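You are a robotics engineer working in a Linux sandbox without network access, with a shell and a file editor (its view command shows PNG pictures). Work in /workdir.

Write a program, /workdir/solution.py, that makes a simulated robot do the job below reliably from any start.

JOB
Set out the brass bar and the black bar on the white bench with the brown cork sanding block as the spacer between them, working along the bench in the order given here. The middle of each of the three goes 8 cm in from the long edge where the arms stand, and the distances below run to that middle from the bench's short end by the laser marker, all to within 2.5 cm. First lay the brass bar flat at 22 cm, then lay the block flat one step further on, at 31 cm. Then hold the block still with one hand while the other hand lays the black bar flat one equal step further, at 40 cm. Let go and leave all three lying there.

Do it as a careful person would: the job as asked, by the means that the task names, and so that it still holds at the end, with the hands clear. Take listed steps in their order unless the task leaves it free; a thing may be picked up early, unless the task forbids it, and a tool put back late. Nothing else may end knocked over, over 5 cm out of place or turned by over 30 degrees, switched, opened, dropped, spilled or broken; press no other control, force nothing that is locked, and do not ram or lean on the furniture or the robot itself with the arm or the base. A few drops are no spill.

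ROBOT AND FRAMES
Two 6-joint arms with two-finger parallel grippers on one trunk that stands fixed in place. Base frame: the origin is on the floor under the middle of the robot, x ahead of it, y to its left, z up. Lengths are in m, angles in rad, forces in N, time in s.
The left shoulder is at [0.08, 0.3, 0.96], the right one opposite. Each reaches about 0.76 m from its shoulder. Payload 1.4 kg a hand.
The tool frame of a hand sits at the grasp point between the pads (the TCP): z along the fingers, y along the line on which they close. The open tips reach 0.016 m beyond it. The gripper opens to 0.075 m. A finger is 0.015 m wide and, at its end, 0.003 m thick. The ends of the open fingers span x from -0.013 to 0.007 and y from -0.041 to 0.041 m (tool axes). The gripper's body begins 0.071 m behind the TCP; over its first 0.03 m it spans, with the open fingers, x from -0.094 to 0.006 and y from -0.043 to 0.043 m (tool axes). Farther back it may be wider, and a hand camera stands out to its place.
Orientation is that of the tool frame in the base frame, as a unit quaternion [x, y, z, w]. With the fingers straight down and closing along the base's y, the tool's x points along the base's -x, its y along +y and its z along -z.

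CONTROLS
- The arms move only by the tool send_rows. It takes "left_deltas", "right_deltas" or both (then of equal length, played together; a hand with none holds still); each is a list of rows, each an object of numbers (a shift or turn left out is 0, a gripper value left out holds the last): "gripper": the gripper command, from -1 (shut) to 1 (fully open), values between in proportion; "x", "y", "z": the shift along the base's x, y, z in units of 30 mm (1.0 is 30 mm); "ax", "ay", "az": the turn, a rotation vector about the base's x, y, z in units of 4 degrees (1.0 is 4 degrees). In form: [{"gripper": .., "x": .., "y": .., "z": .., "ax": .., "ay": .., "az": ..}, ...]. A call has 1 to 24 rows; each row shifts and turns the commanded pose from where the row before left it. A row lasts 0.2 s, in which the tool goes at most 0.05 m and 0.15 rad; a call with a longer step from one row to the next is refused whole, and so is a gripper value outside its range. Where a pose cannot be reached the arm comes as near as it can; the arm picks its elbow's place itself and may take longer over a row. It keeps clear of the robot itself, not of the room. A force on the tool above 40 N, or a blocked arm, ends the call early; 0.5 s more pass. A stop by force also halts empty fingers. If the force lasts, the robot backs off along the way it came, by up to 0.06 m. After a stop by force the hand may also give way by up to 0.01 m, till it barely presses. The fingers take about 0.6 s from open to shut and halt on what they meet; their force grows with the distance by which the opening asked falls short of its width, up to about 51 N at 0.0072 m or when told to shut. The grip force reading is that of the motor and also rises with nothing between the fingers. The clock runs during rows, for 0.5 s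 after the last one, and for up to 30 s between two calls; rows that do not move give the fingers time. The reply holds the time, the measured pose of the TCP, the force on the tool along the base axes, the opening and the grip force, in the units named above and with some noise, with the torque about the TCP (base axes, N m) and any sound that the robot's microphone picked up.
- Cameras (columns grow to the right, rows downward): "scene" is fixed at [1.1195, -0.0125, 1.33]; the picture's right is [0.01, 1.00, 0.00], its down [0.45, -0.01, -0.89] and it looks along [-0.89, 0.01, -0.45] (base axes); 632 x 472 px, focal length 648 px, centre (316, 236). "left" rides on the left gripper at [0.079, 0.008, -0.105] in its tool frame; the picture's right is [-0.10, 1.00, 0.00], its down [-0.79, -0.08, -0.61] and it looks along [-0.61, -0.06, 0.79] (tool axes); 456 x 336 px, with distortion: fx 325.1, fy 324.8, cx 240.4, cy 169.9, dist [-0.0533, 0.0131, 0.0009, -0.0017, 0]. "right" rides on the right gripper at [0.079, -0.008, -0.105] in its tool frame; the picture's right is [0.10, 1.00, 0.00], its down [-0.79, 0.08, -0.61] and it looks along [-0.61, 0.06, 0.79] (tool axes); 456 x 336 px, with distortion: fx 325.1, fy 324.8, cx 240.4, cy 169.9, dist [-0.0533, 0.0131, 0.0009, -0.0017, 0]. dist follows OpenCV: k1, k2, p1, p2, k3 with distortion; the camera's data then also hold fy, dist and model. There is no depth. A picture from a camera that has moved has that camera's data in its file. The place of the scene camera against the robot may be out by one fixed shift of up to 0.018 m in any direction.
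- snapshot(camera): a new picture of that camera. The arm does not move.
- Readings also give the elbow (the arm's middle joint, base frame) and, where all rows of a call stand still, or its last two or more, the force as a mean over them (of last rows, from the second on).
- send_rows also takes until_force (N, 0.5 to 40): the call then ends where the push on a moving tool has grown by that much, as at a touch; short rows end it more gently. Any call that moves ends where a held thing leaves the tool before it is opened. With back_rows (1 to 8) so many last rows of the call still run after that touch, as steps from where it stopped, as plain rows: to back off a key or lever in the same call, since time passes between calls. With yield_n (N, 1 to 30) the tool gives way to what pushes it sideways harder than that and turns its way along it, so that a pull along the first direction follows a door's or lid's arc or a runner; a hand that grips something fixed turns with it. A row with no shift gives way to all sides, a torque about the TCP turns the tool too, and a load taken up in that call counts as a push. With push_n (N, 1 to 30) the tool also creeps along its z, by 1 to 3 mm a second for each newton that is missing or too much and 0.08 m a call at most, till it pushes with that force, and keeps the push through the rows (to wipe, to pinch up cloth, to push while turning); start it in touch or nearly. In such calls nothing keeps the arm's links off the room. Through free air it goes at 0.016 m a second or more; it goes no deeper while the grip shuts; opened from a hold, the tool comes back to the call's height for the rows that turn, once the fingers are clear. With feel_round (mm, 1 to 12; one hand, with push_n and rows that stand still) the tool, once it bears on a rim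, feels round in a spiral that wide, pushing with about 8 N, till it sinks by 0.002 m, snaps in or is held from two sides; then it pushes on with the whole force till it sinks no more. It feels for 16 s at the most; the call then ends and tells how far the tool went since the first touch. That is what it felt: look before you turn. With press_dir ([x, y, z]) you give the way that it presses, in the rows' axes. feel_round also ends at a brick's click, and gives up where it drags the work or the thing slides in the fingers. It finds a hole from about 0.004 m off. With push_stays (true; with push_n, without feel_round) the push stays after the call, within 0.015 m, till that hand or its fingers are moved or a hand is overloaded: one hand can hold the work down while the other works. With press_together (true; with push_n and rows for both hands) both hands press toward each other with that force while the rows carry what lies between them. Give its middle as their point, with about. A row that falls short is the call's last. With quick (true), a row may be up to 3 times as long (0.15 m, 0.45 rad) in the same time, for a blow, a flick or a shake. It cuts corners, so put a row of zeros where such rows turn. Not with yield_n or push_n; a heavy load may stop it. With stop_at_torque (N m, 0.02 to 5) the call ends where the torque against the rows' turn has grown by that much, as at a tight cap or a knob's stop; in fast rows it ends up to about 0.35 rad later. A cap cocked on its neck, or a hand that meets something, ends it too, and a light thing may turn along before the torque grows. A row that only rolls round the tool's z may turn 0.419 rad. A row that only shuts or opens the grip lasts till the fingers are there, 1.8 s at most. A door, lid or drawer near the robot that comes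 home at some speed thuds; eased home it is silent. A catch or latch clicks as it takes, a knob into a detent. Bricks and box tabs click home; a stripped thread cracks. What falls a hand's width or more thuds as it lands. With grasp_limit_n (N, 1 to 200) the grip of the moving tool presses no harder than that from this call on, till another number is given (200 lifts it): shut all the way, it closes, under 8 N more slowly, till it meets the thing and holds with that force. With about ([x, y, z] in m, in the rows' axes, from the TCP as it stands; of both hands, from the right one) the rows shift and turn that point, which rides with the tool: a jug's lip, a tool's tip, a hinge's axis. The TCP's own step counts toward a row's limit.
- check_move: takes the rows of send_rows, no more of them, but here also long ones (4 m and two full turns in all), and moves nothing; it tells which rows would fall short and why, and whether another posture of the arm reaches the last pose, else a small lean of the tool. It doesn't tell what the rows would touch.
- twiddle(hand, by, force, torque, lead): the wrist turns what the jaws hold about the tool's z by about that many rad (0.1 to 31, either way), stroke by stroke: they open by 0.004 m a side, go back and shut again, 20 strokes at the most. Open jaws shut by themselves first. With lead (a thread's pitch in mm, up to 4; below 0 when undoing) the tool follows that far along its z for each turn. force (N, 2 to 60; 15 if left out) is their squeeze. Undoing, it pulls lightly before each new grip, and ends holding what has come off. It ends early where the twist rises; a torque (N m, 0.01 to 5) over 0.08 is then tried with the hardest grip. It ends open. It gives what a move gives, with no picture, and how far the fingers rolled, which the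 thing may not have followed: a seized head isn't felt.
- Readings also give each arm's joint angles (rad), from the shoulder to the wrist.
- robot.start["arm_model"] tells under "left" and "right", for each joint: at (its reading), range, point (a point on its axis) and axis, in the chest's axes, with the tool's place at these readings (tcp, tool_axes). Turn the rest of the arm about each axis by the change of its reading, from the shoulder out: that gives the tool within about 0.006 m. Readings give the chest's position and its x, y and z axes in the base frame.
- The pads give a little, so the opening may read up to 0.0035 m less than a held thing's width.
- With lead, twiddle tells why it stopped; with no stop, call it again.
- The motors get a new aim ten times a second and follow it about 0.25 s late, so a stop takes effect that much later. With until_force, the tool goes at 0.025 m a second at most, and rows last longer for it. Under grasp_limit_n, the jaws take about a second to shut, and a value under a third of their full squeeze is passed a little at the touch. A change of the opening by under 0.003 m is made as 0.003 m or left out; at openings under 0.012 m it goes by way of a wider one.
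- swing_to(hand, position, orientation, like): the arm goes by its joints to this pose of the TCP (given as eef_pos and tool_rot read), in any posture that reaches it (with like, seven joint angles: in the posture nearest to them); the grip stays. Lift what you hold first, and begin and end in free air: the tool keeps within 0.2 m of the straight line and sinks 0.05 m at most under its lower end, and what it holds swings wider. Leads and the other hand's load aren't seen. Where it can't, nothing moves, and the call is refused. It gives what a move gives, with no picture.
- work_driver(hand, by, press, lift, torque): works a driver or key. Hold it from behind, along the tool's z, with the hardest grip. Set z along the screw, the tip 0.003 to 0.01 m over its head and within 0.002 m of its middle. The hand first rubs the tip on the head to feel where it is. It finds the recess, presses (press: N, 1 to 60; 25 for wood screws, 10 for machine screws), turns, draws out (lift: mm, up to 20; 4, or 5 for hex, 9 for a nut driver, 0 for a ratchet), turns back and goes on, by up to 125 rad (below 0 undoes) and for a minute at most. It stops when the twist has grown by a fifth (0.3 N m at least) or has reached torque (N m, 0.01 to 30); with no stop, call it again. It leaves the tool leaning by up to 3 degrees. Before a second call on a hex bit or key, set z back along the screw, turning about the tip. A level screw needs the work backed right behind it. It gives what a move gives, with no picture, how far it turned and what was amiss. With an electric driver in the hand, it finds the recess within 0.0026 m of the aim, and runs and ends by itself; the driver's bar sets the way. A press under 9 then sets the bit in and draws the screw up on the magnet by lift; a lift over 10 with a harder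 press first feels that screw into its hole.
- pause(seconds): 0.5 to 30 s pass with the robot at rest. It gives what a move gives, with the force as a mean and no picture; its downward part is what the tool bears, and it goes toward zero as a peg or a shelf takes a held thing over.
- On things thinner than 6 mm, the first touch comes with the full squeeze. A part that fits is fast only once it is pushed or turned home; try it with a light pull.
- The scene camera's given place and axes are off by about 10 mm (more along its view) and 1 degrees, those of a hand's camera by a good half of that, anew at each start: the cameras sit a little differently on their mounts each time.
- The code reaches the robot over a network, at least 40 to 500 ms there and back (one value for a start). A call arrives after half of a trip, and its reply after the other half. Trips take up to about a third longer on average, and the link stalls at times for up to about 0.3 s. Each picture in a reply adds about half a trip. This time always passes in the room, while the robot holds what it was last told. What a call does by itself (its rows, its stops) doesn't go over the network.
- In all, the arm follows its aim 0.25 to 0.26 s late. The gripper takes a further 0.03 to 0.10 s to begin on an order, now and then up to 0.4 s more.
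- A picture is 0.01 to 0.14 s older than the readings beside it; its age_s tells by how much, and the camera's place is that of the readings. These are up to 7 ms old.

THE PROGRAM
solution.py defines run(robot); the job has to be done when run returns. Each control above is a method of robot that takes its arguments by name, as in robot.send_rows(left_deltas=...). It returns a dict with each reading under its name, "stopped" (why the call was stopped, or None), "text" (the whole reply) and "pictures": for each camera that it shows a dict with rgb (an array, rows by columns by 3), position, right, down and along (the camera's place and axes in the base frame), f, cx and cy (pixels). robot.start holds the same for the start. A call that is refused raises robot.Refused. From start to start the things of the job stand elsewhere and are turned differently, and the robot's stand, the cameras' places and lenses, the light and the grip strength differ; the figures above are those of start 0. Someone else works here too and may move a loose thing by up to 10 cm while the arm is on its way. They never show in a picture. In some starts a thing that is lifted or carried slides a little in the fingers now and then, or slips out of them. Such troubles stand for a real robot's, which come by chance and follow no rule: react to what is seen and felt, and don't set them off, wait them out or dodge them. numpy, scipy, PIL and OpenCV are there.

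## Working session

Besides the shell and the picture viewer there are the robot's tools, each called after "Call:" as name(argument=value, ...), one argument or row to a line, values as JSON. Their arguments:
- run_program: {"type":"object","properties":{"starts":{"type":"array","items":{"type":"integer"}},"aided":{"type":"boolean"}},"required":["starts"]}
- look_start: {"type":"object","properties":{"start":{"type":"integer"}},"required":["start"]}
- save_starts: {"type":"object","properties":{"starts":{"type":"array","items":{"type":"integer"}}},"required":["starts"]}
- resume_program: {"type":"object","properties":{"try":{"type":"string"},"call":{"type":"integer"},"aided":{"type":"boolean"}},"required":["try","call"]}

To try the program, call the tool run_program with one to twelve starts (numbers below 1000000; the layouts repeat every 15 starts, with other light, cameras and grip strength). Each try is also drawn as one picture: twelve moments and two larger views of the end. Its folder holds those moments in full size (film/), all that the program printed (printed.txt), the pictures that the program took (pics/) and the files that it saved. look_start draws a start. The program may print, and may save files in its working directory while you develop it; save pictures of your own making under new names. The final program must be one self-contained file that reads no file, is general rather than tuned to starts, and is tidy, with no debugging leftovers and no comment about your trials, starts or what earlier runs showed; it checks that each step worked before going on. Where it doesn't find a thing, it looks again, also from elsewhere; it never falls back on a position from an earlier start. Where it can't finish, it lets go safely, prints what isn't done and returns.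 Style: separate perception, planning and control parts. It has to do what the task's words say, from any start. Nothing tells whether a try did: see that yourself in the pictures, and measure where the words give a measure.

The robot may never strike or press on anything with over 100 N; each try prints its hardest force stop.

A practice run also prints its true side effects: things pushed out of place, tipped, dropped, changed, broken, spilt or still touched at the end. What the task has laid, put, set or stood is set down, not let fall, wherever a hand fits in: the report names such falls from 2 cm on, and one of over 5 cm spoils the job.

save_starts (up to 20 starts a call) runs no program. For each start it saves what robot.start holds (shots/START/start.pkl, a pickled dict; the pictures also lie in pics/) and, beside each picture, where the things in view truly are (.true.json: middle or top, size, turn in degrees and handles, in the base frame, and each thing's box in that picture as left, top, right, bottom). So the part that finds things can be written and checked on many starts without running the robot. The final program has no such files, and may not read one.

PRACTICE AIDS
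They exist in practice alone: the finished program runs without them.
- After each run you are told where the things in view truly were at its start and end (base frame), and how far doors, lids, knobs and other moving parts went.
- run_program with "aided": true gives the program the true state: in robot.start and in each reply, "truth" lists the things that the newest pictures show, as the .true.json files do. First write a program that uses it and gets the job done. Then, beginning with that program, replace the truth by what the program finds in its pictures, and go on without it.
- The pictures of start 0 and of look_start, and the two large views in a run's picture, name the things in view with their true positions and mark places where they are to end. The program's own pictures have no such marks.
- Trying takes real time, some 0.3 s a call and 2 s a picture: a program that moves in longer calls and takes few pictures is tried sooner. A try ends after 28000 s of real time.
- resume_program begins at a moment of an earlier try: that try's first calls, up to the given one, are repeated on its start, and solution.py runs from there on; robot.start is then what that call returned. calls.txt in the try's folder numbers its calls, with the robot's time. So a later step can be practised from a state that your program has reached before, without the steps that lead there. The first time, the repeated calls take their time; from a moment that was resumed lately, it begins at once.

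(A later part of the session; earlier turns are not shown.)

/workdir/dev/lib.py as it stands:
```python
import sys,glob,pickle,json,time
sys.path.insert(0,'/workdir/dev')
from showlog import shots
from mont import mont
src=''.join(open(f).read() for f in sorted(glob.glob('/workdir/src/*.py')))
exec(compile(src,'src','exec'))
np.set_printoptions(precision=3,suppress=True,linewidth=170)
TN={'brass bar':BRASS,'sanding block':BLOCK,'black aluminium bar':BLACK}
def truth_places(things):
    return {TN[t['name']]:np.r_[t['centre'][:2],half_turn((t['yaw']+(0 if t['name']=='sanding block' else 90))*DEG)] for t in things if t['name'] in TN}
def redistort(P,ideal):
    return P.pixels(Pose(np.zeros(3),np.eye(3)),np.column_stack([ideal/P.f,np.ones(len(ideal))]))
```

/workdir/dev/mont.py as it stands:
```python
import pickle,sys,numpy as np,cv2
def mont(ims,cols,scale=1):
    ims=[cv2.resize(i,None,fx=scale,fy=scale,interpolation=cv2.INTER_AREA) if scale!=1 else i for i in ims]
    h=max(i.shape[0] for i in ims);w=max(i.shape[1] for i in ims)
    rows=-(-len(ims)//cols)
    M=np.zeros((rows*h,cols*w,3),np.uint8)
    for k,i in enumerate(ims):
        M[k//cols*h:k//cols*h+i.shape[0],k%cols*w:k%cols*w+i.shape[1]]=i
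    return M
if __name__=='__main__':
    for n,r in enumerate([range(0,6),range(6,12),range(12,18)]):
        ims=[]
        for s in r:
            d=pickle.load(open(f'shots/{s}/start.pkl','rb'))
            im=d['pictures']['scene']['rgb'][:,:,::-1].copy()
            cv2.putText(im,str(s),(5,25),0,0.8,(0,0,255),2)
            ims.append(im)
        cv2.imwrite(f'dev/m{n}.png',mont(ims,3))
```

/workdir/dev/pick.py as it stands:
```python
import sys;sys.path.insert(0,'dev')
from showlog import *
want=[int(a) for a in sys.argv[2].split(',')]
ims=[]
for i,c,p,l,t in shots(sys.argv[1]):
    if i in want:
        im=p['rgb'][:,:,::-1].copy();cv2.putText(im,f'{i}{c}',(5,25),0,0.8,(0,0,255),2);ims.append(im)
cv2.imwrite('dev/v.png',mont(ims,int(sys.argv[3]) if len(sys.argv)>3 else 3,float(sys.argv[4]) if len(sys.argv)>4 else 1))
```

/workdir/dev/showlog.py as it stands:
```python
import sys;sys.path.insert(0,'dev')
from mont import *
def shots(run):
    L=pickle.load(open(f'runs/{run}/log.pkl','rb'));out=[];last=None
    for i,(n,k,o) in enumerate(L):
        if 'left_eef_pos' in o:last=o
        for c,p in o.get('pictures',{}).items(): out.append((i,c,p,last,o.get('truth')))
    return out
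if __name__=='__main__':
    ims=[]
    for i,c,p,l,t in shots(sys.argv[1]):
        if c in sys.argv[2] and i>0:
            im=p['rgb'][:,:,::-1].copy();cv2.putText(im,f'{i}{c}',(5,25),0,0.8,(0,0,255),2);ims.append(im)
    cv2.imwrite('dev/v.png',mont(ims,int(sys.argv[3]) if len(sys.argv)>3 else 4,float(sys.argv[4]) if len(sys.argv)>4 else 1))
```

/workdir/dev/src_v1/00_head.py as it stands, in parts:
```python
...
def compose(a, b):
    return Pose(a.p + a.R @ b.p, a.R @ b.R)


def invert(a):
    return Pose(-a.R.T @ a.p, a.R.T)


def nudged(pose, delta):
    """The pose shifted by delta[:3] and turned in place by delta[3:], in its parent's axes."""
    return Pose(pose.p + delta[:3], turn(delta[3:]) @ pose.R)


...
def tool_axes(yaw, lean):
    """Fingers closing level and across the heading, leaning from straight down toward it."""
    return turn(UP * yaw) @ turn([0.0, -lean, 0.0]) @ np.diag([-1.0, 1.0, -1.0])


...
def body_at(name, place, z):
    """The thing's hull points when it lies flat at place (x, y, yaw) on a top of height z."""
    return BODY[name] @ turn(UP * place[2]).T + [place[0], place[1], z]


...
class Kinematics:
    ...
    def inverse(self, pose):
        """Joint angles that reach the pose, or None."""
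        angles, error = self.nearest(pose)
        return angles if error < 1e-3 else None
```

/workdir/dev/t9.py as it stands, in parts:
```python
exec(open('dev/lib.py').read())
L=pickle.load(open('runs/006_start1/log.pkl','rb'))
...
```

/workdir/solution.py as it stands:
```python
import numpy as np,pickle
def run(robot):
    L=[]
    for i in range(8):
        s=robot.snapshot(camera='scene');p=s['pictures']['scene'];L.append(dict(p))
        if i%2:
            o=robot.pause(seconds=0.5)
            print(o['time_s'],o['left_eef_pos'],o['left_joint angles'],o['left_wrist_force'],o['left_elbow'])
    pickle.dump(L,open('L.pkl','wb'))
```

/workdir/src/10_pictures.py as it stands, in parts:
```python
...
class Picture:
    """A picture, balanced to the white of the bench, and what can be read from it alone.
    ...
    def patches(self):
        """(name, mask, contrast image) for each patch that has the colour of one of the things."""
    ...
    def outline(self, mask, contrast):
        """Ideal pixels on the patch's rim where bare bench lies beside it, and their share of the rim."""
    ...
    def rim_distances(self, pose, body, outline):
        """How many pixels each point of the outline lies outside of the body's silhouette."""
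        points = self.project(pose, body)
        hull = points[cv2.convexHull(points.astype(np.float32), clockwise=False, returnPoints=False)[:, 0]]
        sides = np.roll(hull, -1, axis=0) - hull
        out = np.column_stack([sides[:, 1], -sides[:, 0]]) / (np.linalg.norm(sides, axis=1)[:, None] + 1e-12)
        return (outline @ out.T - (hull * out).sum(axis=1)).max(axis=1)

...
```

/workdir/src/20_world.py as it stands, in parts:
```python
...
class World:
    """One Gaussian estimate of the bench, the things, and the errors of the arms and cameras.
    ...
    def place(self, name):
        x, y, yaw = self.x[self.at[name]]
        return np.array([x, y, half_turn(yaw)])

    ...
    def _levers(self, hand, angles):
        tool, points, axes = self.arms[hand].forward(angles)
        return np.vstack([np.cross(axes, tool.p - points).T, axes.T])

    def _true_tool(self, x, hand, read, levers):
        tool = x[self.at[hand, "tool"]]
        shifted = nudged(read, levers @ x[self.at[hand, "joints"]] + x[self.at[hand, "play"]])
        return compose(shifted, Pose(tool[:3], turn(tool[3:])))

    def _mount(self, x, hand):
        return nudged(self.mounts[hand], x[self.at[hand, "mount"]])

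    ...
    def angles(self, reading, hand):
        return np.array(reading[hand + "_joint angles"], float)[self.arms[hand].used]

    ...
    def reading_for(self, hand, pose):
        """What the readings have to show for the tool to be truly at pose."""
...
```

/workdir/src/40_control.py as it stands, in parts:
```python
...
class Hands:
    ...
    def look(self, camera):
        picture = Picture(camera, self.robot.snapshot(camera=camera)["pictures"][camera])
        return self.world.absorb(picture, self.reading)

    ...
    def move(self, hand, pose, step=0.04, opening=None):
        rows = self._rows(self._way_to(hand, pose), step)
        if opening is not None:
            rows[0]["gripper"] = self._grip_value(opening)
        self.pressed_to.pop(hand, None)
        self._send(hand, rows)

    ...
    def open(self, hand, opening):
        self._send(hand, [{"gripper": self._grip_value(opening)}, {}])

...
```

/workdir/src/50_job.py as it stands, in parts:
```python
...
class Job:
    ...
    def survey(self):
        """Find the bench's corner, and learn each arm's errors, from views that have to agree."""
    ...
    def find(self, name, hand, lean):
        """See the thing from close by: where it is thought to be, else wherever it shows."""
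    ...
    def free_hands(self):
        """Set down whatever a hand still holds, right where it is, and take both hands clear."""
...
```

View /workdir/dev/v.png

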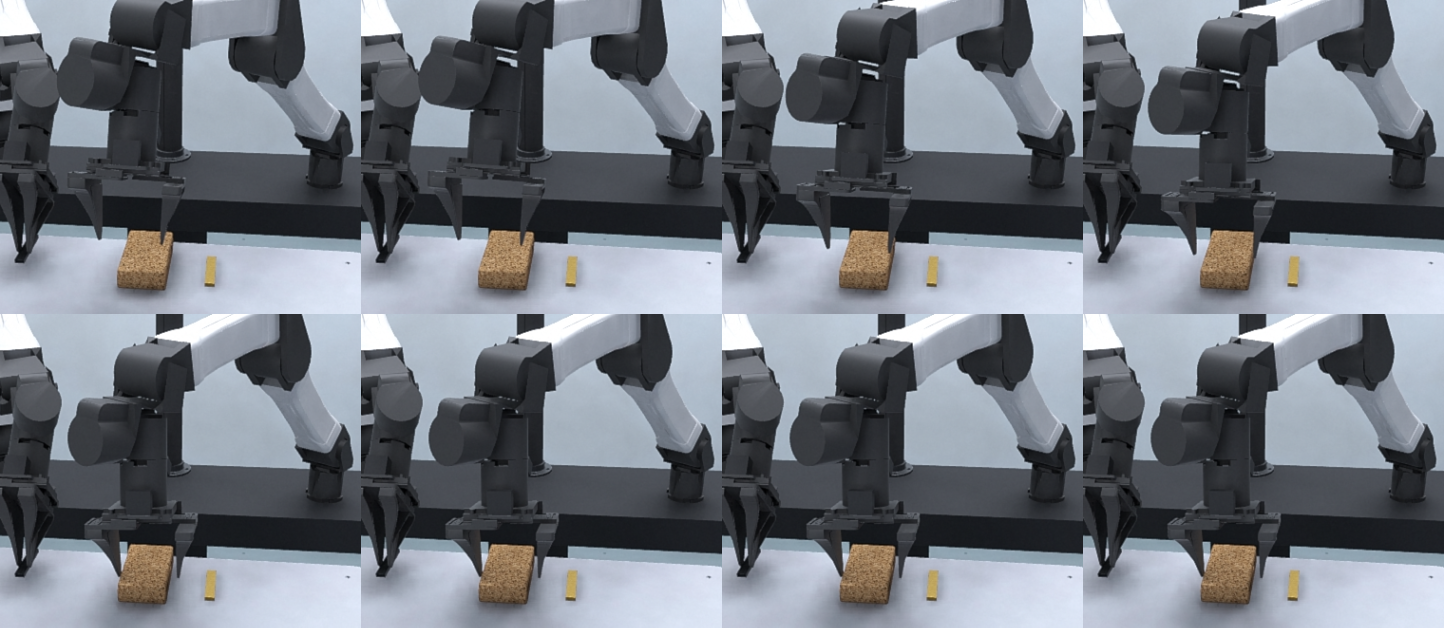

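```bash
cd /workdir && cat > dev/e3.py <<'EOF'

import pickle
def run(robot):
    np.set_printoptions(precision=1,suppress=True,linewidth=200)
    job=Job(robot);job.free_hands();job.survey();job.hands.look('scene')
    W,H,P=job.world,job.hands,job.plan
    job.find(BRASS,'left',0.5);job.find(BLOCK,'left',0.5)
    arm=W.arms['left'];arm.limits[2,0]=0.1
    out=[]
    b=W.place(BLOCK);y=(b[1]+W.place(BRASS)[1])/2-0.01
    def pose(x,lean): return Pose(np.array([x,y,0.985]),tool_axes(0,lean*DEG))
    def x_for(e,lean):
        xs=np.arange(0.40,0.72,0.002);best=None
        for x in xs:
            a=arm.inverse(W.reading_for('left',pose(x,lean)))
            if a is not None and a[2]>=e:best=x
        return best
    for lean,e,step in ((35,1.0,0.03),(35,0.8,0.03),(35,0.65,0.03),(35,0.5,0.03),(35,0.35,0.03),(35,0.5,0.01),(35,0.35,0.01)):
        x=x_for(e,lean)
        for tag,p in (('back',pose(x-0.09,lean)),('out',pose(x,lean))):
            H.move('left',p,step=step)
            for k in range(4):
                s=robot.snapshot(camera='left');pic=dict(s['pictures']['left'])
                Pc=Picture('left',pic)
                read=compose(Pc.given,invert(W.mounts['left']))
                tool=W._true_tool(W.x*~np.isin(np.arange(len(W.x)),W.at['left','play']),'left',read,W._levers('left',W.angles(H.reading,'left')))
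                out.append(((lean,e,step,tag,k),H.reading['time_s'],W.angles(H.reading,'left'),pic,tuple(tool),tuple(W._mount(W.x,'left')),W.place(BLOCK),W.place(BRASS),W.z))
                if k<3:H.reading=robot.pause(seconds=0.5)
    pickle.dump(out,open('L.pkl','wb'))
EOF
cat src/*.py dev/e3.py > solution.py
cat > dev/t10.py <<'EOF'
exec(open('dev/lib.py').read())
from scipy.optimize import least_squares
np.set_printoptions(precision=1)
for run in sys.argv[1:]:
  print(run)
  for tag,t,ang,pic,tool,mount,bl,br,z in pickle.load(open(f'runs/{run}/L.pkl','rb')):
    P=Picture('left',pic);tool=Pose(*tool);mount=Pose(*mount)
    o={}
    for n,m,c in P.patches():
        if n in(BLOCK,BRASS) and m.sum()>o.get(n,(0,))[0]:o[n]=(m.sum(),P.outline(m,c)[0])
    pl={BLOCK:bl,BRASS:br}
    def res(d):
        cam=compose(nudged(tool,d),mount)
        return np.concatenate([P.rim_distances(cam,body_at(n,pl[n],z),o[n][1]) for n in o if len(o[n][1])]+[d[:3]/0.05,d[3:]/0.3])
    r=least_squares(res,np.zeros(6),x_scale=[0.01]*3+[0.05]*3,loss='soft_l1',diff_step=None)
    print(tag,t,'el %.2f w %.2f'%(ang[2],ang[3]),'shift',r.x[:3]*1000,'turn',r.x[3:]/DEG,len(o),'%.1f'%np.abs(r.fun).mean(),'z %.0f'%(tool.p[2]*1000))
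EOF
```

```text
(no output)
```

Call:
run_program(
  starts=[14,5],
  aided=true,
)

```text
start 14: the program ran to its end; ended at 157 s after 138 calls; force stops 0; side effects: none; picture: runs/012_start14/film.png
truly, at the start (base frame, m): brass bar middle [0.573, 0.214, 0.878], turned -90.0 degrees; sanding block middle [0.625, 0.114, 0.89], turned 0.0 degrees; black aluminium bar middle [0.591, -0.102, 0.878], turned -90.0 degrees; bench brush middle [0.642, -0.27, 0.914], turned -87.0 degrees; sponge middle [0.73, -0.17, 0.891]
truly, at the end (base frame, m): brass bar middle [0.573, 0.214, 0.878], turned -90.0 degrees; sanding block middle [0.625, 0.114, 0.89], turned 0.0 degrees; black aluminium bar middle [0.591, -0.102, 0.878], turned -90.0 degrees; blanks tray middle [0.84, 0.21, 0.881], turned -90.0 degrees; steel bar middle [0.842, 0.21, 0.882], turned -90.0 degrees; steel bar middle [0.84, 0.245, 0.882], turned -88.0 degrees; steel bar middle [0.838, 0.28, 0.882], turned -93.0 degrees; marked-parts tray middle [0.84, -0.01, 0.881], turned -90.0 degrees; bench brush middle [0.642, -0.27, 0.914], turned -87.0 degrees; sponge middle [0.73, -0.17, 0.891]

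start 5: the program ran to its end; ended at 139 s after 136 calls; force stops 0; side effects: none; picture: runs/012_start5/film.png
truly, at the start (base frame, m): brass bar middle [0.557, 0.241, 0.878], turned -90.0 degrees; sanding block middle [0.631, 0.126, 0.89], turned 0.0 degrees; black aluminium bar middle [0.557, -0.145, 0.878], turned -90.0 degrees; bench brush middle [0.692, -0.27, 0.914], turned -87.0 degrees
truly, at the end (base frame, m): brass bar middle [0.557, 0.241, 0.878], turned -90.0 degrees; sanding block middle [0.631, 0.126, 0.89], turned 0.0 degrees; black aluminium bar middle [0.557, -0.145, 0.878], turned -90.0 degrees; blanks tray middle [0.89, 0.21, 0.881], turned -90.0 degrees; steel bar middle [0.892, 0.21, 0.882], turned -90.0 degrees; steel bar middle [0.89, 0.245, 0.882], turned -88.0 degrees; steel bar middle [0.888, 0.28, 0.882], turned -93.0 degrees; marked-parts tray middle [0.89, -0.01, 0.881], turned -90.0 degrees; sponge middle [0.78, -0.17, 0.891]; bench brush middle [0.692, -0.27, 0.914], turned -87.0 degrees
```

```bash
cd /workdir && export OMP_NUM_THREADS=1 OPENBLAS_NUM_THREADS=1; python3 dev/t10.py 012_start14 012_start5
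```

```text
012_start14
(35, 1.0, 0.03, 'back', 0) 38.4 el 1.52 w 0.81 shift [ 0.3 -1.5  1.9] turn [-0.3 -0.3 -0.1] 2 0.3 z 979
(35, 1.0, 0.03, 'back', 1) 40.1 el 1.52 w 0.81 shift [ 0.3 -1.5  2. ] turn [-0.3 -0.3 -0.1] 2 0.3 z 979
(35, 1.0, 0.03, 'back', 2) 41.8 el 1.52 w 0.81 shift [ 0.3 -1.5  1.9] turn [-0.3 -0.2 -0.1] 2 0.3 z 979
(35, 1.0, 0.03, 'back', 3) 43.5 el 1.52 w 0.81 shift [ 0.4 -1.5  1.9] turn [-0.3 -0.2 -0.1] 2 0.3 z 979
(35, 1.0, 0.03, 'out', 0) 45.8 el 1.04 w 0.92 shift [1.  0.1 2.2] turn [-0.9  0.6 -0.6] 2 0.4 z 991
(35, 1.0, 0.03, 'out', 1) 47.5 el 1.04 w 0.92 shift [0.9 0.1 2.1] turn [-0.9  0.6 -0.7] 2 0.3 z 991
(35, 1.0, 0.03, 'out', 2) 49.2 el 1.04 w 0.92 shift [1.1 0.2 2.2] turn [-0.9  0.7 -0.6] 2 0.4 z 991
(35, 1.0, 0.03, 'out', 3) 50.9 el 1.04 w 0.92 shift [ 1.1 -0.   2.2] turn [-0.9  0.7 -0.6] 2 0.4 z 991
(35, 0.8, 0.03, 'back', 0) 54.4 el 1.43 w 0.82 shift [ 0.7 -0.6  2. ] turn [-0.2 -0.2 -0.1] 2 0.3 z 980
(35, 0.8, 0.03, 'back', 1) 56.1 el 1.43 w 0.82 shift [ 0.4 -0.6  2. ] turn [-0.2 -0.2 -0.1] 2 0.3 z 980
(35, 0.8, 0.03, 'back', 2) 57.9 el 1.43 w 0.82 shift [ 0.6 -0.6  2.1] turn [-0.3 -0.1 -0.1] 2 0.3 z 980
(35, 0.8, 0.03, 'back', 3) 59.7 el 1.43 w 0.82 shift [ 0.7 -0.5  2.1] turn [-0.3 -0.1 -0.1] 2 0.3 z 980
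(35, 0.8, 0.03, 'out', 0) 62.0 el 0.82 w 1.02 shift [-3.6 -4.  -1.3] turn [ 0.2 -1.7  0.4] 1 0.1 z 999
(35, 0.8, 0.03, 'out', 1) 63.7 el 0.82 w 1.02 shift [-1.3 -2.9 -1.3] turn [-0.1 -0.7  0.2] 1 0.1 z 998
(35, 0.8, 0.03, 'out', 2) 65.5 el 0.82 w 1.02 shift [-1.8 -2.6 -1.5] turn [-0.2 -0.8  0.3] 1 0.2 z 998
(35, 0.8, 0.03, 'out', 3) 67.2 el 0.82 w 1.02 shift [-1.9 -2.8 -1.6] turn [-0.1 -0.9  0.3] 1 0.1 z 998
(35, 0.65, 0.03, 'back', 0) 70.9 el 1.39 w 0.83 shift [ 0.8 -0.6  1.7] turn [-0.3 -0.1 -0. ] 2 0.4 z 971
(35, 0.65, 0.03, 'back', 1) 72.6 el 1.39 w 0.83 shift [ 0.8 -0.5  1.6] turn [-0.3 -0.2 -0.1] 2 0.4 z 971
(35, 0.65, 0.03, 'back', 2) 74.3 el 1.39 w 0.83 shift [ 0.7 -0.6  1.6] turn [-0.3 -0.2 -0.1] 2 0.4 z 971
(35, 0.65, 0.03, 'back', 3) 76.1 el 1.39 w 0.83 shift [ 0.8 -0.5  1.5] turn [-0.3 -0.2 -0.1] 2 0.4 z 971
(35, 0.65, 0.03, 'out', 0) 78.3 el 0.68 w 1.09 shift [ 6.3 -3.8 14.4] turn [-1.  -2.2 -0.3] 1 0.1 z 993
(35, 0.65, 0.03, 'out', 1) 80.0 el 0.68 w 1.09 shift [-3.2 -3.  -2.8] turn [ 0.3 -0.8  0.3] 1 0.1 z 990
(35, 0.65, 0.03, 'out', 2) 81.8 el 0.68 w 1.09 shift [-2.7 -3.  -2.7] turn [ 0.3 -0.6  0.3] 1 0.1 z 990
(35, 0.65, 0.03, 'out', 3) 83.4 el 0.68 w 1.09 shift [-2.4 -2.4 -2.4] turn [ 0.1 -0.4  0.1] 1 0.1 z 990
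(35, 0.5, 0.03, 'back', 0) 87.0 el 1.37 w 0.82 shift [-1.8  0.9 -3.4] turn [ 0.   0.5 -0. ] 2 0.4 z 964
(35, 0.5, 0.03, 'back', 1) 88.7 el 1.37 w 0.82 shift [ 0.7 -0.2  1.4] turn [-0.3 -0.1 -0.1] 2 0.4 z 970
(35, 0.5, 0.03, 'back', 2) 90.4 el 1.37 w 0.82 shift [ 0.5 -0.2  1.4] turn [-0.3 -0.1 -0.1] 2 0.4 z 971
(35, 0.5, 0.03, 'back', 3) 92.1 el 1.37 w 0.82 shift [ 0.6 -0.3  1.6] turn [-0.3 -0.1 -0.1] 2 0.4 z 971
(35, 0.5, 0.03, 'out', 0) 94.4 el 0.47 w 1.19 shift [23.  -0.3 43.1] turn [-3.5 -1.9 -2. ] 1 0.2 z 982
(35, 0.5, 0.03, 'out', 1) 96.1 el 0.47 w 1.18 shift [-4.4 -4.3  6.8] turn [-0.4 -4.   0.8] 1 0.1 z 994
(35, 0.5, 0.03, 'out', 2) 97.8 el 0.48 w 1.18 shift [-8.5 -1.2 -6.4] turn [ 0.3 -0.6  0.3] 1 0.1 z 992
(35, 0.5, 0.03, 'out', 3) 99.5 el 0.48 w 1.18 shift [-8.2 -1.1 -6.5] turn [ 0.3 -0.6  0.3] 1 0.1 z 992
(35, 0.35, 0.03, 'back', 0) 103.1 el 1.33 w 0.82 shift [-38.1  11.9 -55.6] turn [2.9 8.1 0.3] 2 0.2 z 997
(35, 0.35, 0.03, 'back', 1) 104.8 el 1.34 w 0.83 shift [-3.3  1.  -4.1] turn [ 0.1  0.7 -0.1] 2 0.4 z 991
(35, 0.35, 0.03, 'back', 2) 106.5 el 1.33 w 0.83 shift [ 0.7 -0.6  2.1] turn [-0.1 -0.2 -0.2] 2 0.3 z 994
(35, 0.35, 0.03, 'back', 3) 108.2 el 1.33 w 0.83 shift [ 0.6 -0.6  2.1] turn [-0.1 -0.2 -0.2] 2 0.3 z 994
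(35, 0.35, 0.03, 'out', 0) 110.6 el 0.26 w 1.29 shift [16.9 -2.5 16.9] turn [-1.3  1.8 -1.5] 1 0.1 z 999
(35, 0.35, 0.03, 'out', 1) 112.3 el 0.26 w 1.27 shift [ 6.9 -8.6  3.2] turn [ 0.7 -1.9  0.9] 1 0.2 z 990
(35, 0.35, 0.03, 'out', 2) 114.0 el 0.26 w 1.27 shift [ 7.9 -8.   3.6] turn [ 0.6 -1.5  0.7] 1 0.2 z 990
(35, 0.35, 0.03, 'out', 3) 115.7 el 0.26 w 1.27 shift [-10.5  30.7 -74. ] turn [-44.5 -32.1   9.9] 2 3.6 z 989
(35, 0.5, 0.01, 'back', 0) 121.5 el 1.33 w 0.86 shift [ 0.7 -0.4  1.3] turn [-0.3 -0.2 -0.1] 2 0.4 z 971
(35, 0.5, 0.01, 'back', 1) 123.2 el 1.33 w 0.86 shift [ 0.8 -0.4  1.3] turn [-0.3 -0.2 -0.1] 2 0.4 z 971
(35, 0.5, 0.01, 'back', 2) 125.0 el 1.33 w 0.86 shift [ 0.8 -0.4  1.3] turn [-0.3 -0.1 -0.1] 2 0.4 z 971
(35, 0.5, 0.01, 'back', 3) 126.7 el 1.33 w 0.86 shift [ 0.8 -0.6  1.3] turn [-0.2 -0.1 -0.1] 2 0.4 z 971
(35, 0.5, 0.01, 'out', 0) 130.9 el 0.50 w 1.18 shift [10.  -0.9 23.6] turn [-2.1 -2.  -1.2] 1 0.1 z 992
(35, 0.5, 0.01, 'out', 1) 132.6 el 0.51 w 1.17 shift [-7.8 -1.3 -5.4] turn [ 0.1 -0.8  0.3] 1 0.1 z 990
(35, 0.5, 0.01, 'out', 2) 134.3 el 0.51 w 1.17 shift [-7.7 -1.4 -5.3] turn [ 0.1 -0.7  0.2] 1 0.1 z 990
(35, 0.5, 0.01, 'out', 3) 136.1 el 0.51 w 1.17 shift [-7.2 -1.3 -5.2] turn [ 0.2 -0.6  0.2] 1 0.1 z 990
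(35, 0.35, 0.01, 'back', 0) 141.2 el 1.35 w 0.84 shift [-2.   0.8 -2.4] turn [ 0.   0.5 -0.1] 2 0.4 z 971
(35, 0.35, 0.01, 'back', 1) 142.9 el 1.34 w 0.84 shift [0.4 0.  1.2] turn [-0.2 -0.1 -0.1] 2 0.4 z 972
(35, 0.35, 0.01, 'back', 2) 144.6 el 1.34 w 0.84 shift [ 0.5 -0.1  1.3] turn [-0.2 -0.1 -0. ] 2 0.4 z 972
(35, 0.35, 0.01, 'back', 3) 146.4 el 1.34 w 0.84 shift [ 0.4 -0.   1.4] turn [-0.2 -0.1 -0. ] 2 0.4 z 973
(35, 0.35, 0.01, 'out', 0) 151.0 el 0.33 w 1.25 shift [0. 0. 0.] turn [0. 0. 0.] 0 0.0 z 981
(35, 0.35, 0.01, 'out', 1) 152.7 el 0.32 w 1.24 shift [ 5.8  1.  26.4] turn [-2.4 -2.1 -1.4] 1 0.1 z 988
(35, 0.35, 0.01, 'out', 2) 154.5 el 0.33 w 1.24 shift [-15.8   3.7  -9.1] turn [-0.4  0.4 -0.5] 2 0.2 z 986
(35, 0.35, 0.01, 'out', 3) 156.2 el 0.33 w 1.24 shift [-15.9   4.   -8.9] turn [-0.5  0.5 -0.5] 2 0.2 z 986
012_start5
(35, 1.0, 0.03, 'back', 0) 34.9 el 1.55 w 0.72 shift [-0.7 -0.6 -2. ] turn [-0.2  0.2 -0.5] 2 0.4 z 979
(35, 1.0, 0.03, 'back', 1) 36.4 el 1.55 w 0.72 shift [-0.8 -0.5 -2.2] turn [-0.2  0.2 -0.5] 2 0.3 z 979
(35, 1.0, 0.03, 'back', 2) 37.9 el 1.55 w 0.72 shift [-0.7 -0.6 -2.1] turn [-0.2  0.3 -0.5] 2 0.4 z 979
(35, 1.0, 0.03, 'back', 3) 39.4 el 1.55 w 0.72 shift [-0.6 -0.5 -2.1] turn [-0.2  0.2 -0.5] 2 0.3 z 979
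(35, 1.0, 0.03, 'out', 0) 41.5 el 1.02 w 0.88 shift [ 3.4 -1.3  0.8] turn [-0.1  1.  -0.7] 1 0.2 z 992
(35, 1.0, 0.03, 'out', 1) 43.1 el 1.02 w 0.88 shift [ 3.5 -1.3  0.4] turn [-0.2  1.  -0.7] 1 0.2 z 992
(35, 1.0, 0.03, 'out', 2) 44.6 el 1.02 w 0.88 shift [ 3.7 -2.4 -0.7] turn [-0.1  0.6 -0.3] 1 0.2 z 992
(35, 1.0, 0.03, 'out', 3) 46.2 el 1.02 w 0.88 shift [ 3.6 -1.2  0.5] turn [-0.3  1.  -0.7] 1 0.2 z 992
(35, 0.8, 0.03, 'back', 0) 49.2 el 1.46 w 0.74 shift [-0.1  1.3 -1.6] turn [-0.2  0.4 -0.2] 2 0.4 z 978
(35, 0.8, 0.03, 'back', 1) 50.6 el 1.46 w 0.74 shift [-0.1  1.1 -1.5] turn [-0.2  0.4 -0.1] 2 0.4 z 978
(35, 0.8, 0.03, 'back', 2) 52.1 el 1.46 w 0.74 shift [-0.1  1.1 -1.5] turn [-0.2  0.4 -0.1] 2 0.4 z 978
(35, 0.8, 0.03, 'back', 3) 53.7 el 1.46 w 0.74 shift [-0.1  1.1 -1.6] turn [-0.2  0.3 -0.1] 2 0.4 z 978
(35, 0.8, 0.03, 'out', 0) 55.7 el 0.86 w 0.93 shift [ 5.3 -0.6  1.6] turn [-0.4  1.8 -1.4] 1 0.1 z 993
(35, 0.8, 0.03, 'out', 1) 57.2 el 0.86 w 0.93 shift [ 5.  -1.   0.9] turn [-0.4  1.6 -1.2] 1 0.1 z 994
(35, 0.8, 0.03, 'out', 2) 58.6 el 0.86 w 0.93 shift [ 4.9 -0.6  0.9] turn [-0.6  1.6 -1.2] 1 0.1 z 994
(35, 0.8, 0.03, 'out', 3) 60.1 el 0.86 w 0.93 shift [ 2.7 -2.6 -1.5] turn [-0.4  0.3 -0.3] 1 0.2 z 994
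(35, 0.65, 0.03, 'back', 0) 63.1 el 1.40 w 0.76 shift [ 0.6  1.3 -1.3] turn [-0.1  0.4 -0.2] 2 0.4 z 977
(35, 0.65, 0.03, 'back', 1) 64.7 el 1.40 w 0.76 shift [ 0.5  1.4 -1.5] turn [-0.2  0.3 -0.2] 2 0.4 z 977
(35, 0.65, 0.03, 'back', 2) 66.2 el 1.40 w 0.76 shift [ 0.4  1.3 -1.5] turn [-0.2  0.3 -0.2] 2 0.4 z 977
(35, 0.65, 0.03, 'back', 3) 67.7 el 1.40 w 0.76 shift [ 0.7  1.2 -1.3] turn [-0.1  0.4 -0.2] 2 0.4 z 977
(35, 0.65, 0.03, 'out', 0) 69.7 el 0.69 w 1.01 shift [ 0.1 -4.1 -2. ] turn [ 0.1 -0.7  0.4] 1 0.1 z 996
(35, 0.65, 0.03, 'out', 1) 71.2 el 0.69 w 1.01 shift [8.9 1.9 1.7] turn [-1.3  2.9 -2.1] 1 0.1 z 996
(35, 0.65, 0.03, 'out', 2) 72.7 el 0.69 w 1.01 shift [ 1.  -3.9 -2. ] turn [ 0.  -0.5  0.2] 1 0.1 z 996
(35, 0.65, 0.03, 'out', 3) 74.2 el 0.69 w 1.01 shift [ 2.6 -2.9 -1.2] turn [-0.2  0.2 -0.2] 1 0.1 z 996
(35, 0.5, 0.03, 'back', 0) 77.5 el 1.38 w 0.75 shift [ 0.7  1.2 -1.2] turn [-0.2  0.5 -0.3] 2 0.4 z 974
(35, 0.5, 0.03, 'back', 1) 79.0 el 1.38 w 0.75 shift [ 0.6  1.4 -1.3] turn [-0.2  0.4 -0.3] 2 0.4 z 974
(35, 0.5, 0.03, 'back', 2) 80.5 el 1.38 w 0.75 shift [ 0.7  1.3 -1.3] turn [-0.2  0.4 -0.3] 2 0.4 z 974
(35, 0.5, 0.03, 'back', 3) 82.0 el 1.38 w 0.75 shift [ 0.7  1.3 -1.4] turn [-0.1  0.4 -0.3] 2 0.4 z 974
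(35, 0.5, 0.03, 'out', 0) 84.0 el 0.55 w 1.07 shift [ 4.6 -2.  -0.5] turn [-0.5  1.  -0.7] 1 0.1 z 996
(35, 0.5, 0.03, 'out', 1) 85.5 el 0.55 w 1.07 shift [ 3.2 -2.5 -0.8] turn [-0.4  0.5 -0.4] 1 0.1 z 996
(35, 0.5, 0.03, 'out', 2) 87.1 el 0.55 w 1.07 shift [ 6.5 -0.4  0.6] turn [-0.9  1.9 -1.4] 1 0.1 z 996
(35, 0.5, 0.03, 'out', 3) 88.5 el 0.55 w 1.07 shift [ 5.6 -0.8  0.1] turn [-0.8  1.5 -1.1] 1 0.1 z 996
(35, 0.35, 0.03, 'back', 0) 91.6 el 1.33 w 0.78 shift [ 0.8  1.5 -1.3] turn [-0.1  0.3 -0.2] 2 0.4 z 974
(35, 0.35, 0.03, 'back', 1) 93.1 el 1.33 w 0.78 shift [ 0.7  1.3 -1.1] turn [-0.1  0.4 -0.2] 2 0.4 z 974
(35, 0.35, 0.03, 'back', 2) 94.6 el 1.33 w 0.78 shift [ 0.5  1.4 -1.2] turn [-0.2  0.3 -0.3] 2 0.4 z 974
(35, 0.35, 0.03, 'back', 3) 96.1 el 1.33 w 0.78 shift [ 0.4  1.4 -1.2] turn [-0.1  0.3 -0.3] 2 0.5 z 974
(35, 0.35, 0.03, 'out', 0) 98.1 el 0.50 w 1.09 shift [9.2 1.8 1.5] turn [-1.4  3.  -2.2] 1 0.1 z 997
(35, 0.35, 0.03, 'out', 1) 99.6 el 0.50 w 1.09 shift [7.9 0.3 0.7] turn [-1.1  2.3 -1.6] 1 0.1 z 997
(35, 0.35, 0.03, 'out', 2) 101.0 el 0.50 w 1.09 shift [ 7.1 -0.3  0.4] turn [-0.9  1.9 -1.3] 1 0.1 z 997
(35, 0.35, 0.03, 'out', 3) 102.5 el 0.50 w 1.09 shift [6.9 0.1 0.4] turn [-1.   1.9 -1.4] 1 0.1 z 997
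(35, 0.5, 0.01, 'back', 0) 107.6 el 1.35 w 0.78 shift [ 0.9  1.1 -1.2] turn [-0.1  0.5 -0.2] 2 0.4 z 976
(35, 0.5, 0.01, 'back', 1) 109.1 el 1.35 w 0.78 shift [ 0.9  1.2 -1.2] turn [-0.1  0.4 -0.2] 2 0.4 z 976
(35, 0.5, 0.01, 'back', 2) 110.7 el 1.35 w 0.78 shift [ 0.8  1.2 -1.3] turn [-0.2  0.4 -0.2] 2 0.4 z 976
(35, 0.5, 0.01, 'back', 3) 112.1 el 1.35 w 0.78 shift [ 0.8  1.2 -1.3] turn [-0.2  0.4 -0.2] 2 0.4 z 976
(35, 0.5, 0.01, 'out', 0) 116.1 el 0.56 w 1.07 shift [8.5 0.6 0.9] turn [-1.1  2.6 -1.9] 1 0.2 z 995
(35, 0.5, 0.01, 'out', 1) 117.6 el 0.56 w 1.07 shift [11.5  3.   2. ] turn [-1.7  3.9 -2.9] 1 0.1 z 995
(35, 0.5, 0.01, 'out', 2) 119.1 el 0.56 w 1.07 shift [ 2.2 -3.2 -1.5] turn [-0.2 -0.  -0.1] 1 0.2 z 995
(35, 0.5, 0.01, 'out', 3) 120.6 el 0.56 w 1.07 shift [12.5  3.5  2.1] turn [-1.8  4.3 -3.1] 1 0.1 z 995
(35, 0.35, 0.01, 'back', 0) 125.9 el 1.35 w 0.77 shift [ 0.9  1.1 -1.6] turn [-0.2  0.4 -0.2] 2 0.4 z 977
(35, 0.35, 0.01, 'back', 1) 127.4 el 1.35 w 0.77 shift [ 0.9  1.  -1.6] turn [-0.2  0.4 -0.2] 2 0.4 z 977
(35, 0.35, 0.01, 'back', 2) 128.9 el 1.35 w 0.77 shift [ 1.   0.9 -1.5] turn [-0.2  0.5 -0.2] 2 0.4 z 977
(35, 0.35, 0.01, 'back', 3) 130.4 el 1.35 w 0.77 shift [ 1.   1.  -1.6] turn [-0.2  0.5 -0.2] 2 0.4 z 977
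(35, 0.35, 0.01, 'out', 0) 134.4 el 0.39 w 1.15 shift [ 7.3 -0.8  0.4] turn [-0.8  2.1 -1.5] 1 0.1 z 996
(35, 0.35, 0.01, 'out', 1) 135.9 el 0.39 w 1.15 shift [ 6.7 -1.3  0.2] turn [-0.6  1.8 -1.3] 1 0.1 z 996
(35, 0.35, 0.01, 'out', 2) 137.4 el 0.39 w 1.15 shift [ 3.9 -3.  -0.9] turn [-0.2  0.6 -0.5] 1 0.1 z 996
(35, 0.35, 0.01, 'out', 3) 138.9 el 0.39 w 1.15 shift [ 5.4 -1.9 -0.2] turn [-0.5  1.4 -1. ] 1 0.2 z 996
```

```bash
cd /workdir && export OMP_NUM_THREADS=1 OPENBLAS_NUM_THREADS=1 && cat > dev/t11.py <<'EOF'
exec(open('dev/lib.py').read())
L=pickle.load(open('runs/006_start1/log.pkl','rb'))
W=World(L[0][2]);arm=W.arms['left']
for e in (0.335,0.7,0.9,1.0):
  arm.limits[2,0]=e
  print('elbow',e)
  for z in (0.892,0.945):
    for y in (0.3,0.1,0.03,-0.02):
      row=[]
      for lean in (10,20,30,40,45,50,55,60):
        xs=[x for x in np.arange(0.36,0.8,0.005) if arm.inverse(Pose(np.array([x,y,z]),tool_axes(0,lean*DEG))) is not None]
        row.append('%d:%s'%(lean,'%.3f'%max(xs) if xs else '  -  '))
      print(' z',z,'y',y,*row)
EOF
python3 dev/t11.py; python3 dev/pick.py 008_start5 $(grep -n "set_down/release" runs/008_start5/trace.txt | grep camera | sed 's/^[0-9]*://' | cut -d' ' -f1 | paste -sd,) 3 1
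```

```text
elbow 0.335
 z 0.892 y 0.3 10:0.560 20:0.605 30:0.650 40:0.695 45:0.715 50:0.735 55:0.755 60:0.770
 z 0.892 y 0.1 10:0.520 20:0.565 30:0.610 40:0.655 45:0.675 50:0.700 55:0.715 60:0.735
 z 0.892 y 0.03 10:0.480 20:0.525 30:0.575 40:0.620 45:0.640 50:0.665 55:0.685 60:0.705
 z 0.892 y -0.02 10:0.445 20:0.490 30:0.535 40:0.585 45:0.610 50:0.630 55:0.655 60:0.675
 z 0.945 y 0.3 10:0.535 20:0.580 30:0.630 40:0.675 45:0.700 50:0.720 55:0.740 60:0.760
 z 0.945 y 0.1 10:0.490 20:0.540 30:0.585 40:0.635 45:0.660 50:0.680 55:0.700 60:0.720
 z 0.945 y 0.03 10:0.450 20:0.500 30:0.550 40:0.595 45:0.620 50:0.645 55:0.670 60:0.690
 z 0.945 y -0.02 10:0.410 20:0.460 30:0.510 40:0.560 45:0.585 50:0.610 55:0.635 60:0.655
elbow 0.7
 z 0.892 y 0.3 10:0.545 20:0.590 30:0.635 40:0.680 45:0.700 50:0.720 55:0.740 60:0.760
 z 0.892 y 0.1 10:0.505 20:0.550 30:0.595 40:0.640 45:0.660 50:0.685 55:0.705 60:0.720
 z 0.892 y 0.03 10:0.465 20:0.510 30:0.555 40:0.605 45:0.625 50:0.650 55:0.670 60:0.690
 z 0.892 y -0.02 10:0.430 20:0.470 30:0.520 40:0.570 45:0.590 50:0.615 55:0.635 60:0.655
 z 0.945 y 0.3 10:0.525 20:0.565 30:0.615 40:0.660 45:0.685 50:0.705 55:0.725 60:0.745
 z 0.945 y 0.1 10:0.480 20:0.525 30:0.570 40:0.620 45:0.640 50:0.665 55:0.685 60:0.705
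 z 0.945 y 0.03 10:0.440 20:0.480 30:0.530 40:0.580 45:0.605 50:0.630 55:0.650 60:0.675
 z 0.945 y -0.02 10:0.395 20:0.440 30:0.490 40:0.540 45:0.570 50:0.595 55:0.620 60:0.640
elbow 0.9
 z 0.892 y 0.3 10:0.530 20:0.575 30:0.620 40:0.665 45:0.685 50:0.705 55:0.725 60:0.745
 z 0.892 y 0.1 10:0.490 20:0.530 30:0.580 40:0.625 45:0.645 50:0.665 55:0.685 60:0.705
 z 0.892 y 0.03 10:0.445 20:0.490 30:0.540 40:0.585 45:0.610 50:0.630 55:0.650 60:0.670
 z 0.892 y -0.02 10:0.410 20:0.450 30:0.500 40:0.550 45:0.570 50:0.595 55:0.620 60:0.640
 z 0.945 y 0.3 10:0.505 20:0.550 30:0.600 40:0.645 45:0.670 50:0.690 55:0.710 60:0.730
 z 0.945 y 0.1 10:0.460 20:0.505 30:0.555 40:0.600 45:0.625 50:0.650 55:0.670 60:0.690
 z 0.945 y 0.03 10:0.420 20:0.460 30:0.510 40:0.560 45:0.585 50:0.610 55:0.635 60:0.655
 z 0.945 y -0.02 10:0.375 20:0.420 30:0.470 40:0.520 45:0.545 50:0.575 55:0.600 60:0.620
elbow 1.0
 z 0.892 y 0.3 10:0.520 20:0.565 30:0.610 40:0.655 45:0.675 50:0.700 55:0.715 60:0.735
 z 0.892 y 0.1 10:0.475 20:0.520 30:0.565 40:0.615 45:0.635 50:0.655 55:0.675 60:0.695
 z 0.892 y 0.03 10:0.435 20:0.480 30:0.525 40:0.575 45:0.600 50:0.620 55:0.640 60:0.660
 z 0.892 y -0.02 10:0.395 20:0.440 30:0.485 40:0.535 45:0.560 50:0.585 55:0.605 60:0.625
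 z 0.945 y 0.3 10:0.495 20:0.540 30:0.590 40:0.635 45:0.660 50:0.680 55:0.700 60:0.720
 z 0.945 y 0.1 10:0.450 20:0.495 30:0.540 40:0.590 45:0.615 50:0.640 55:0.660 60:0.680
 z 0.945 y 0.03 10:0.405 20:0.450 30:0.500 40:0.550 45:0.575 50:0.600 55:0.625 60:0.645
 z 0.945 y -0.02 10:0.360 20:0.405 30:0.455 40:0.510 45:0.535 50:0.560 55:0.585 60:0.610
```

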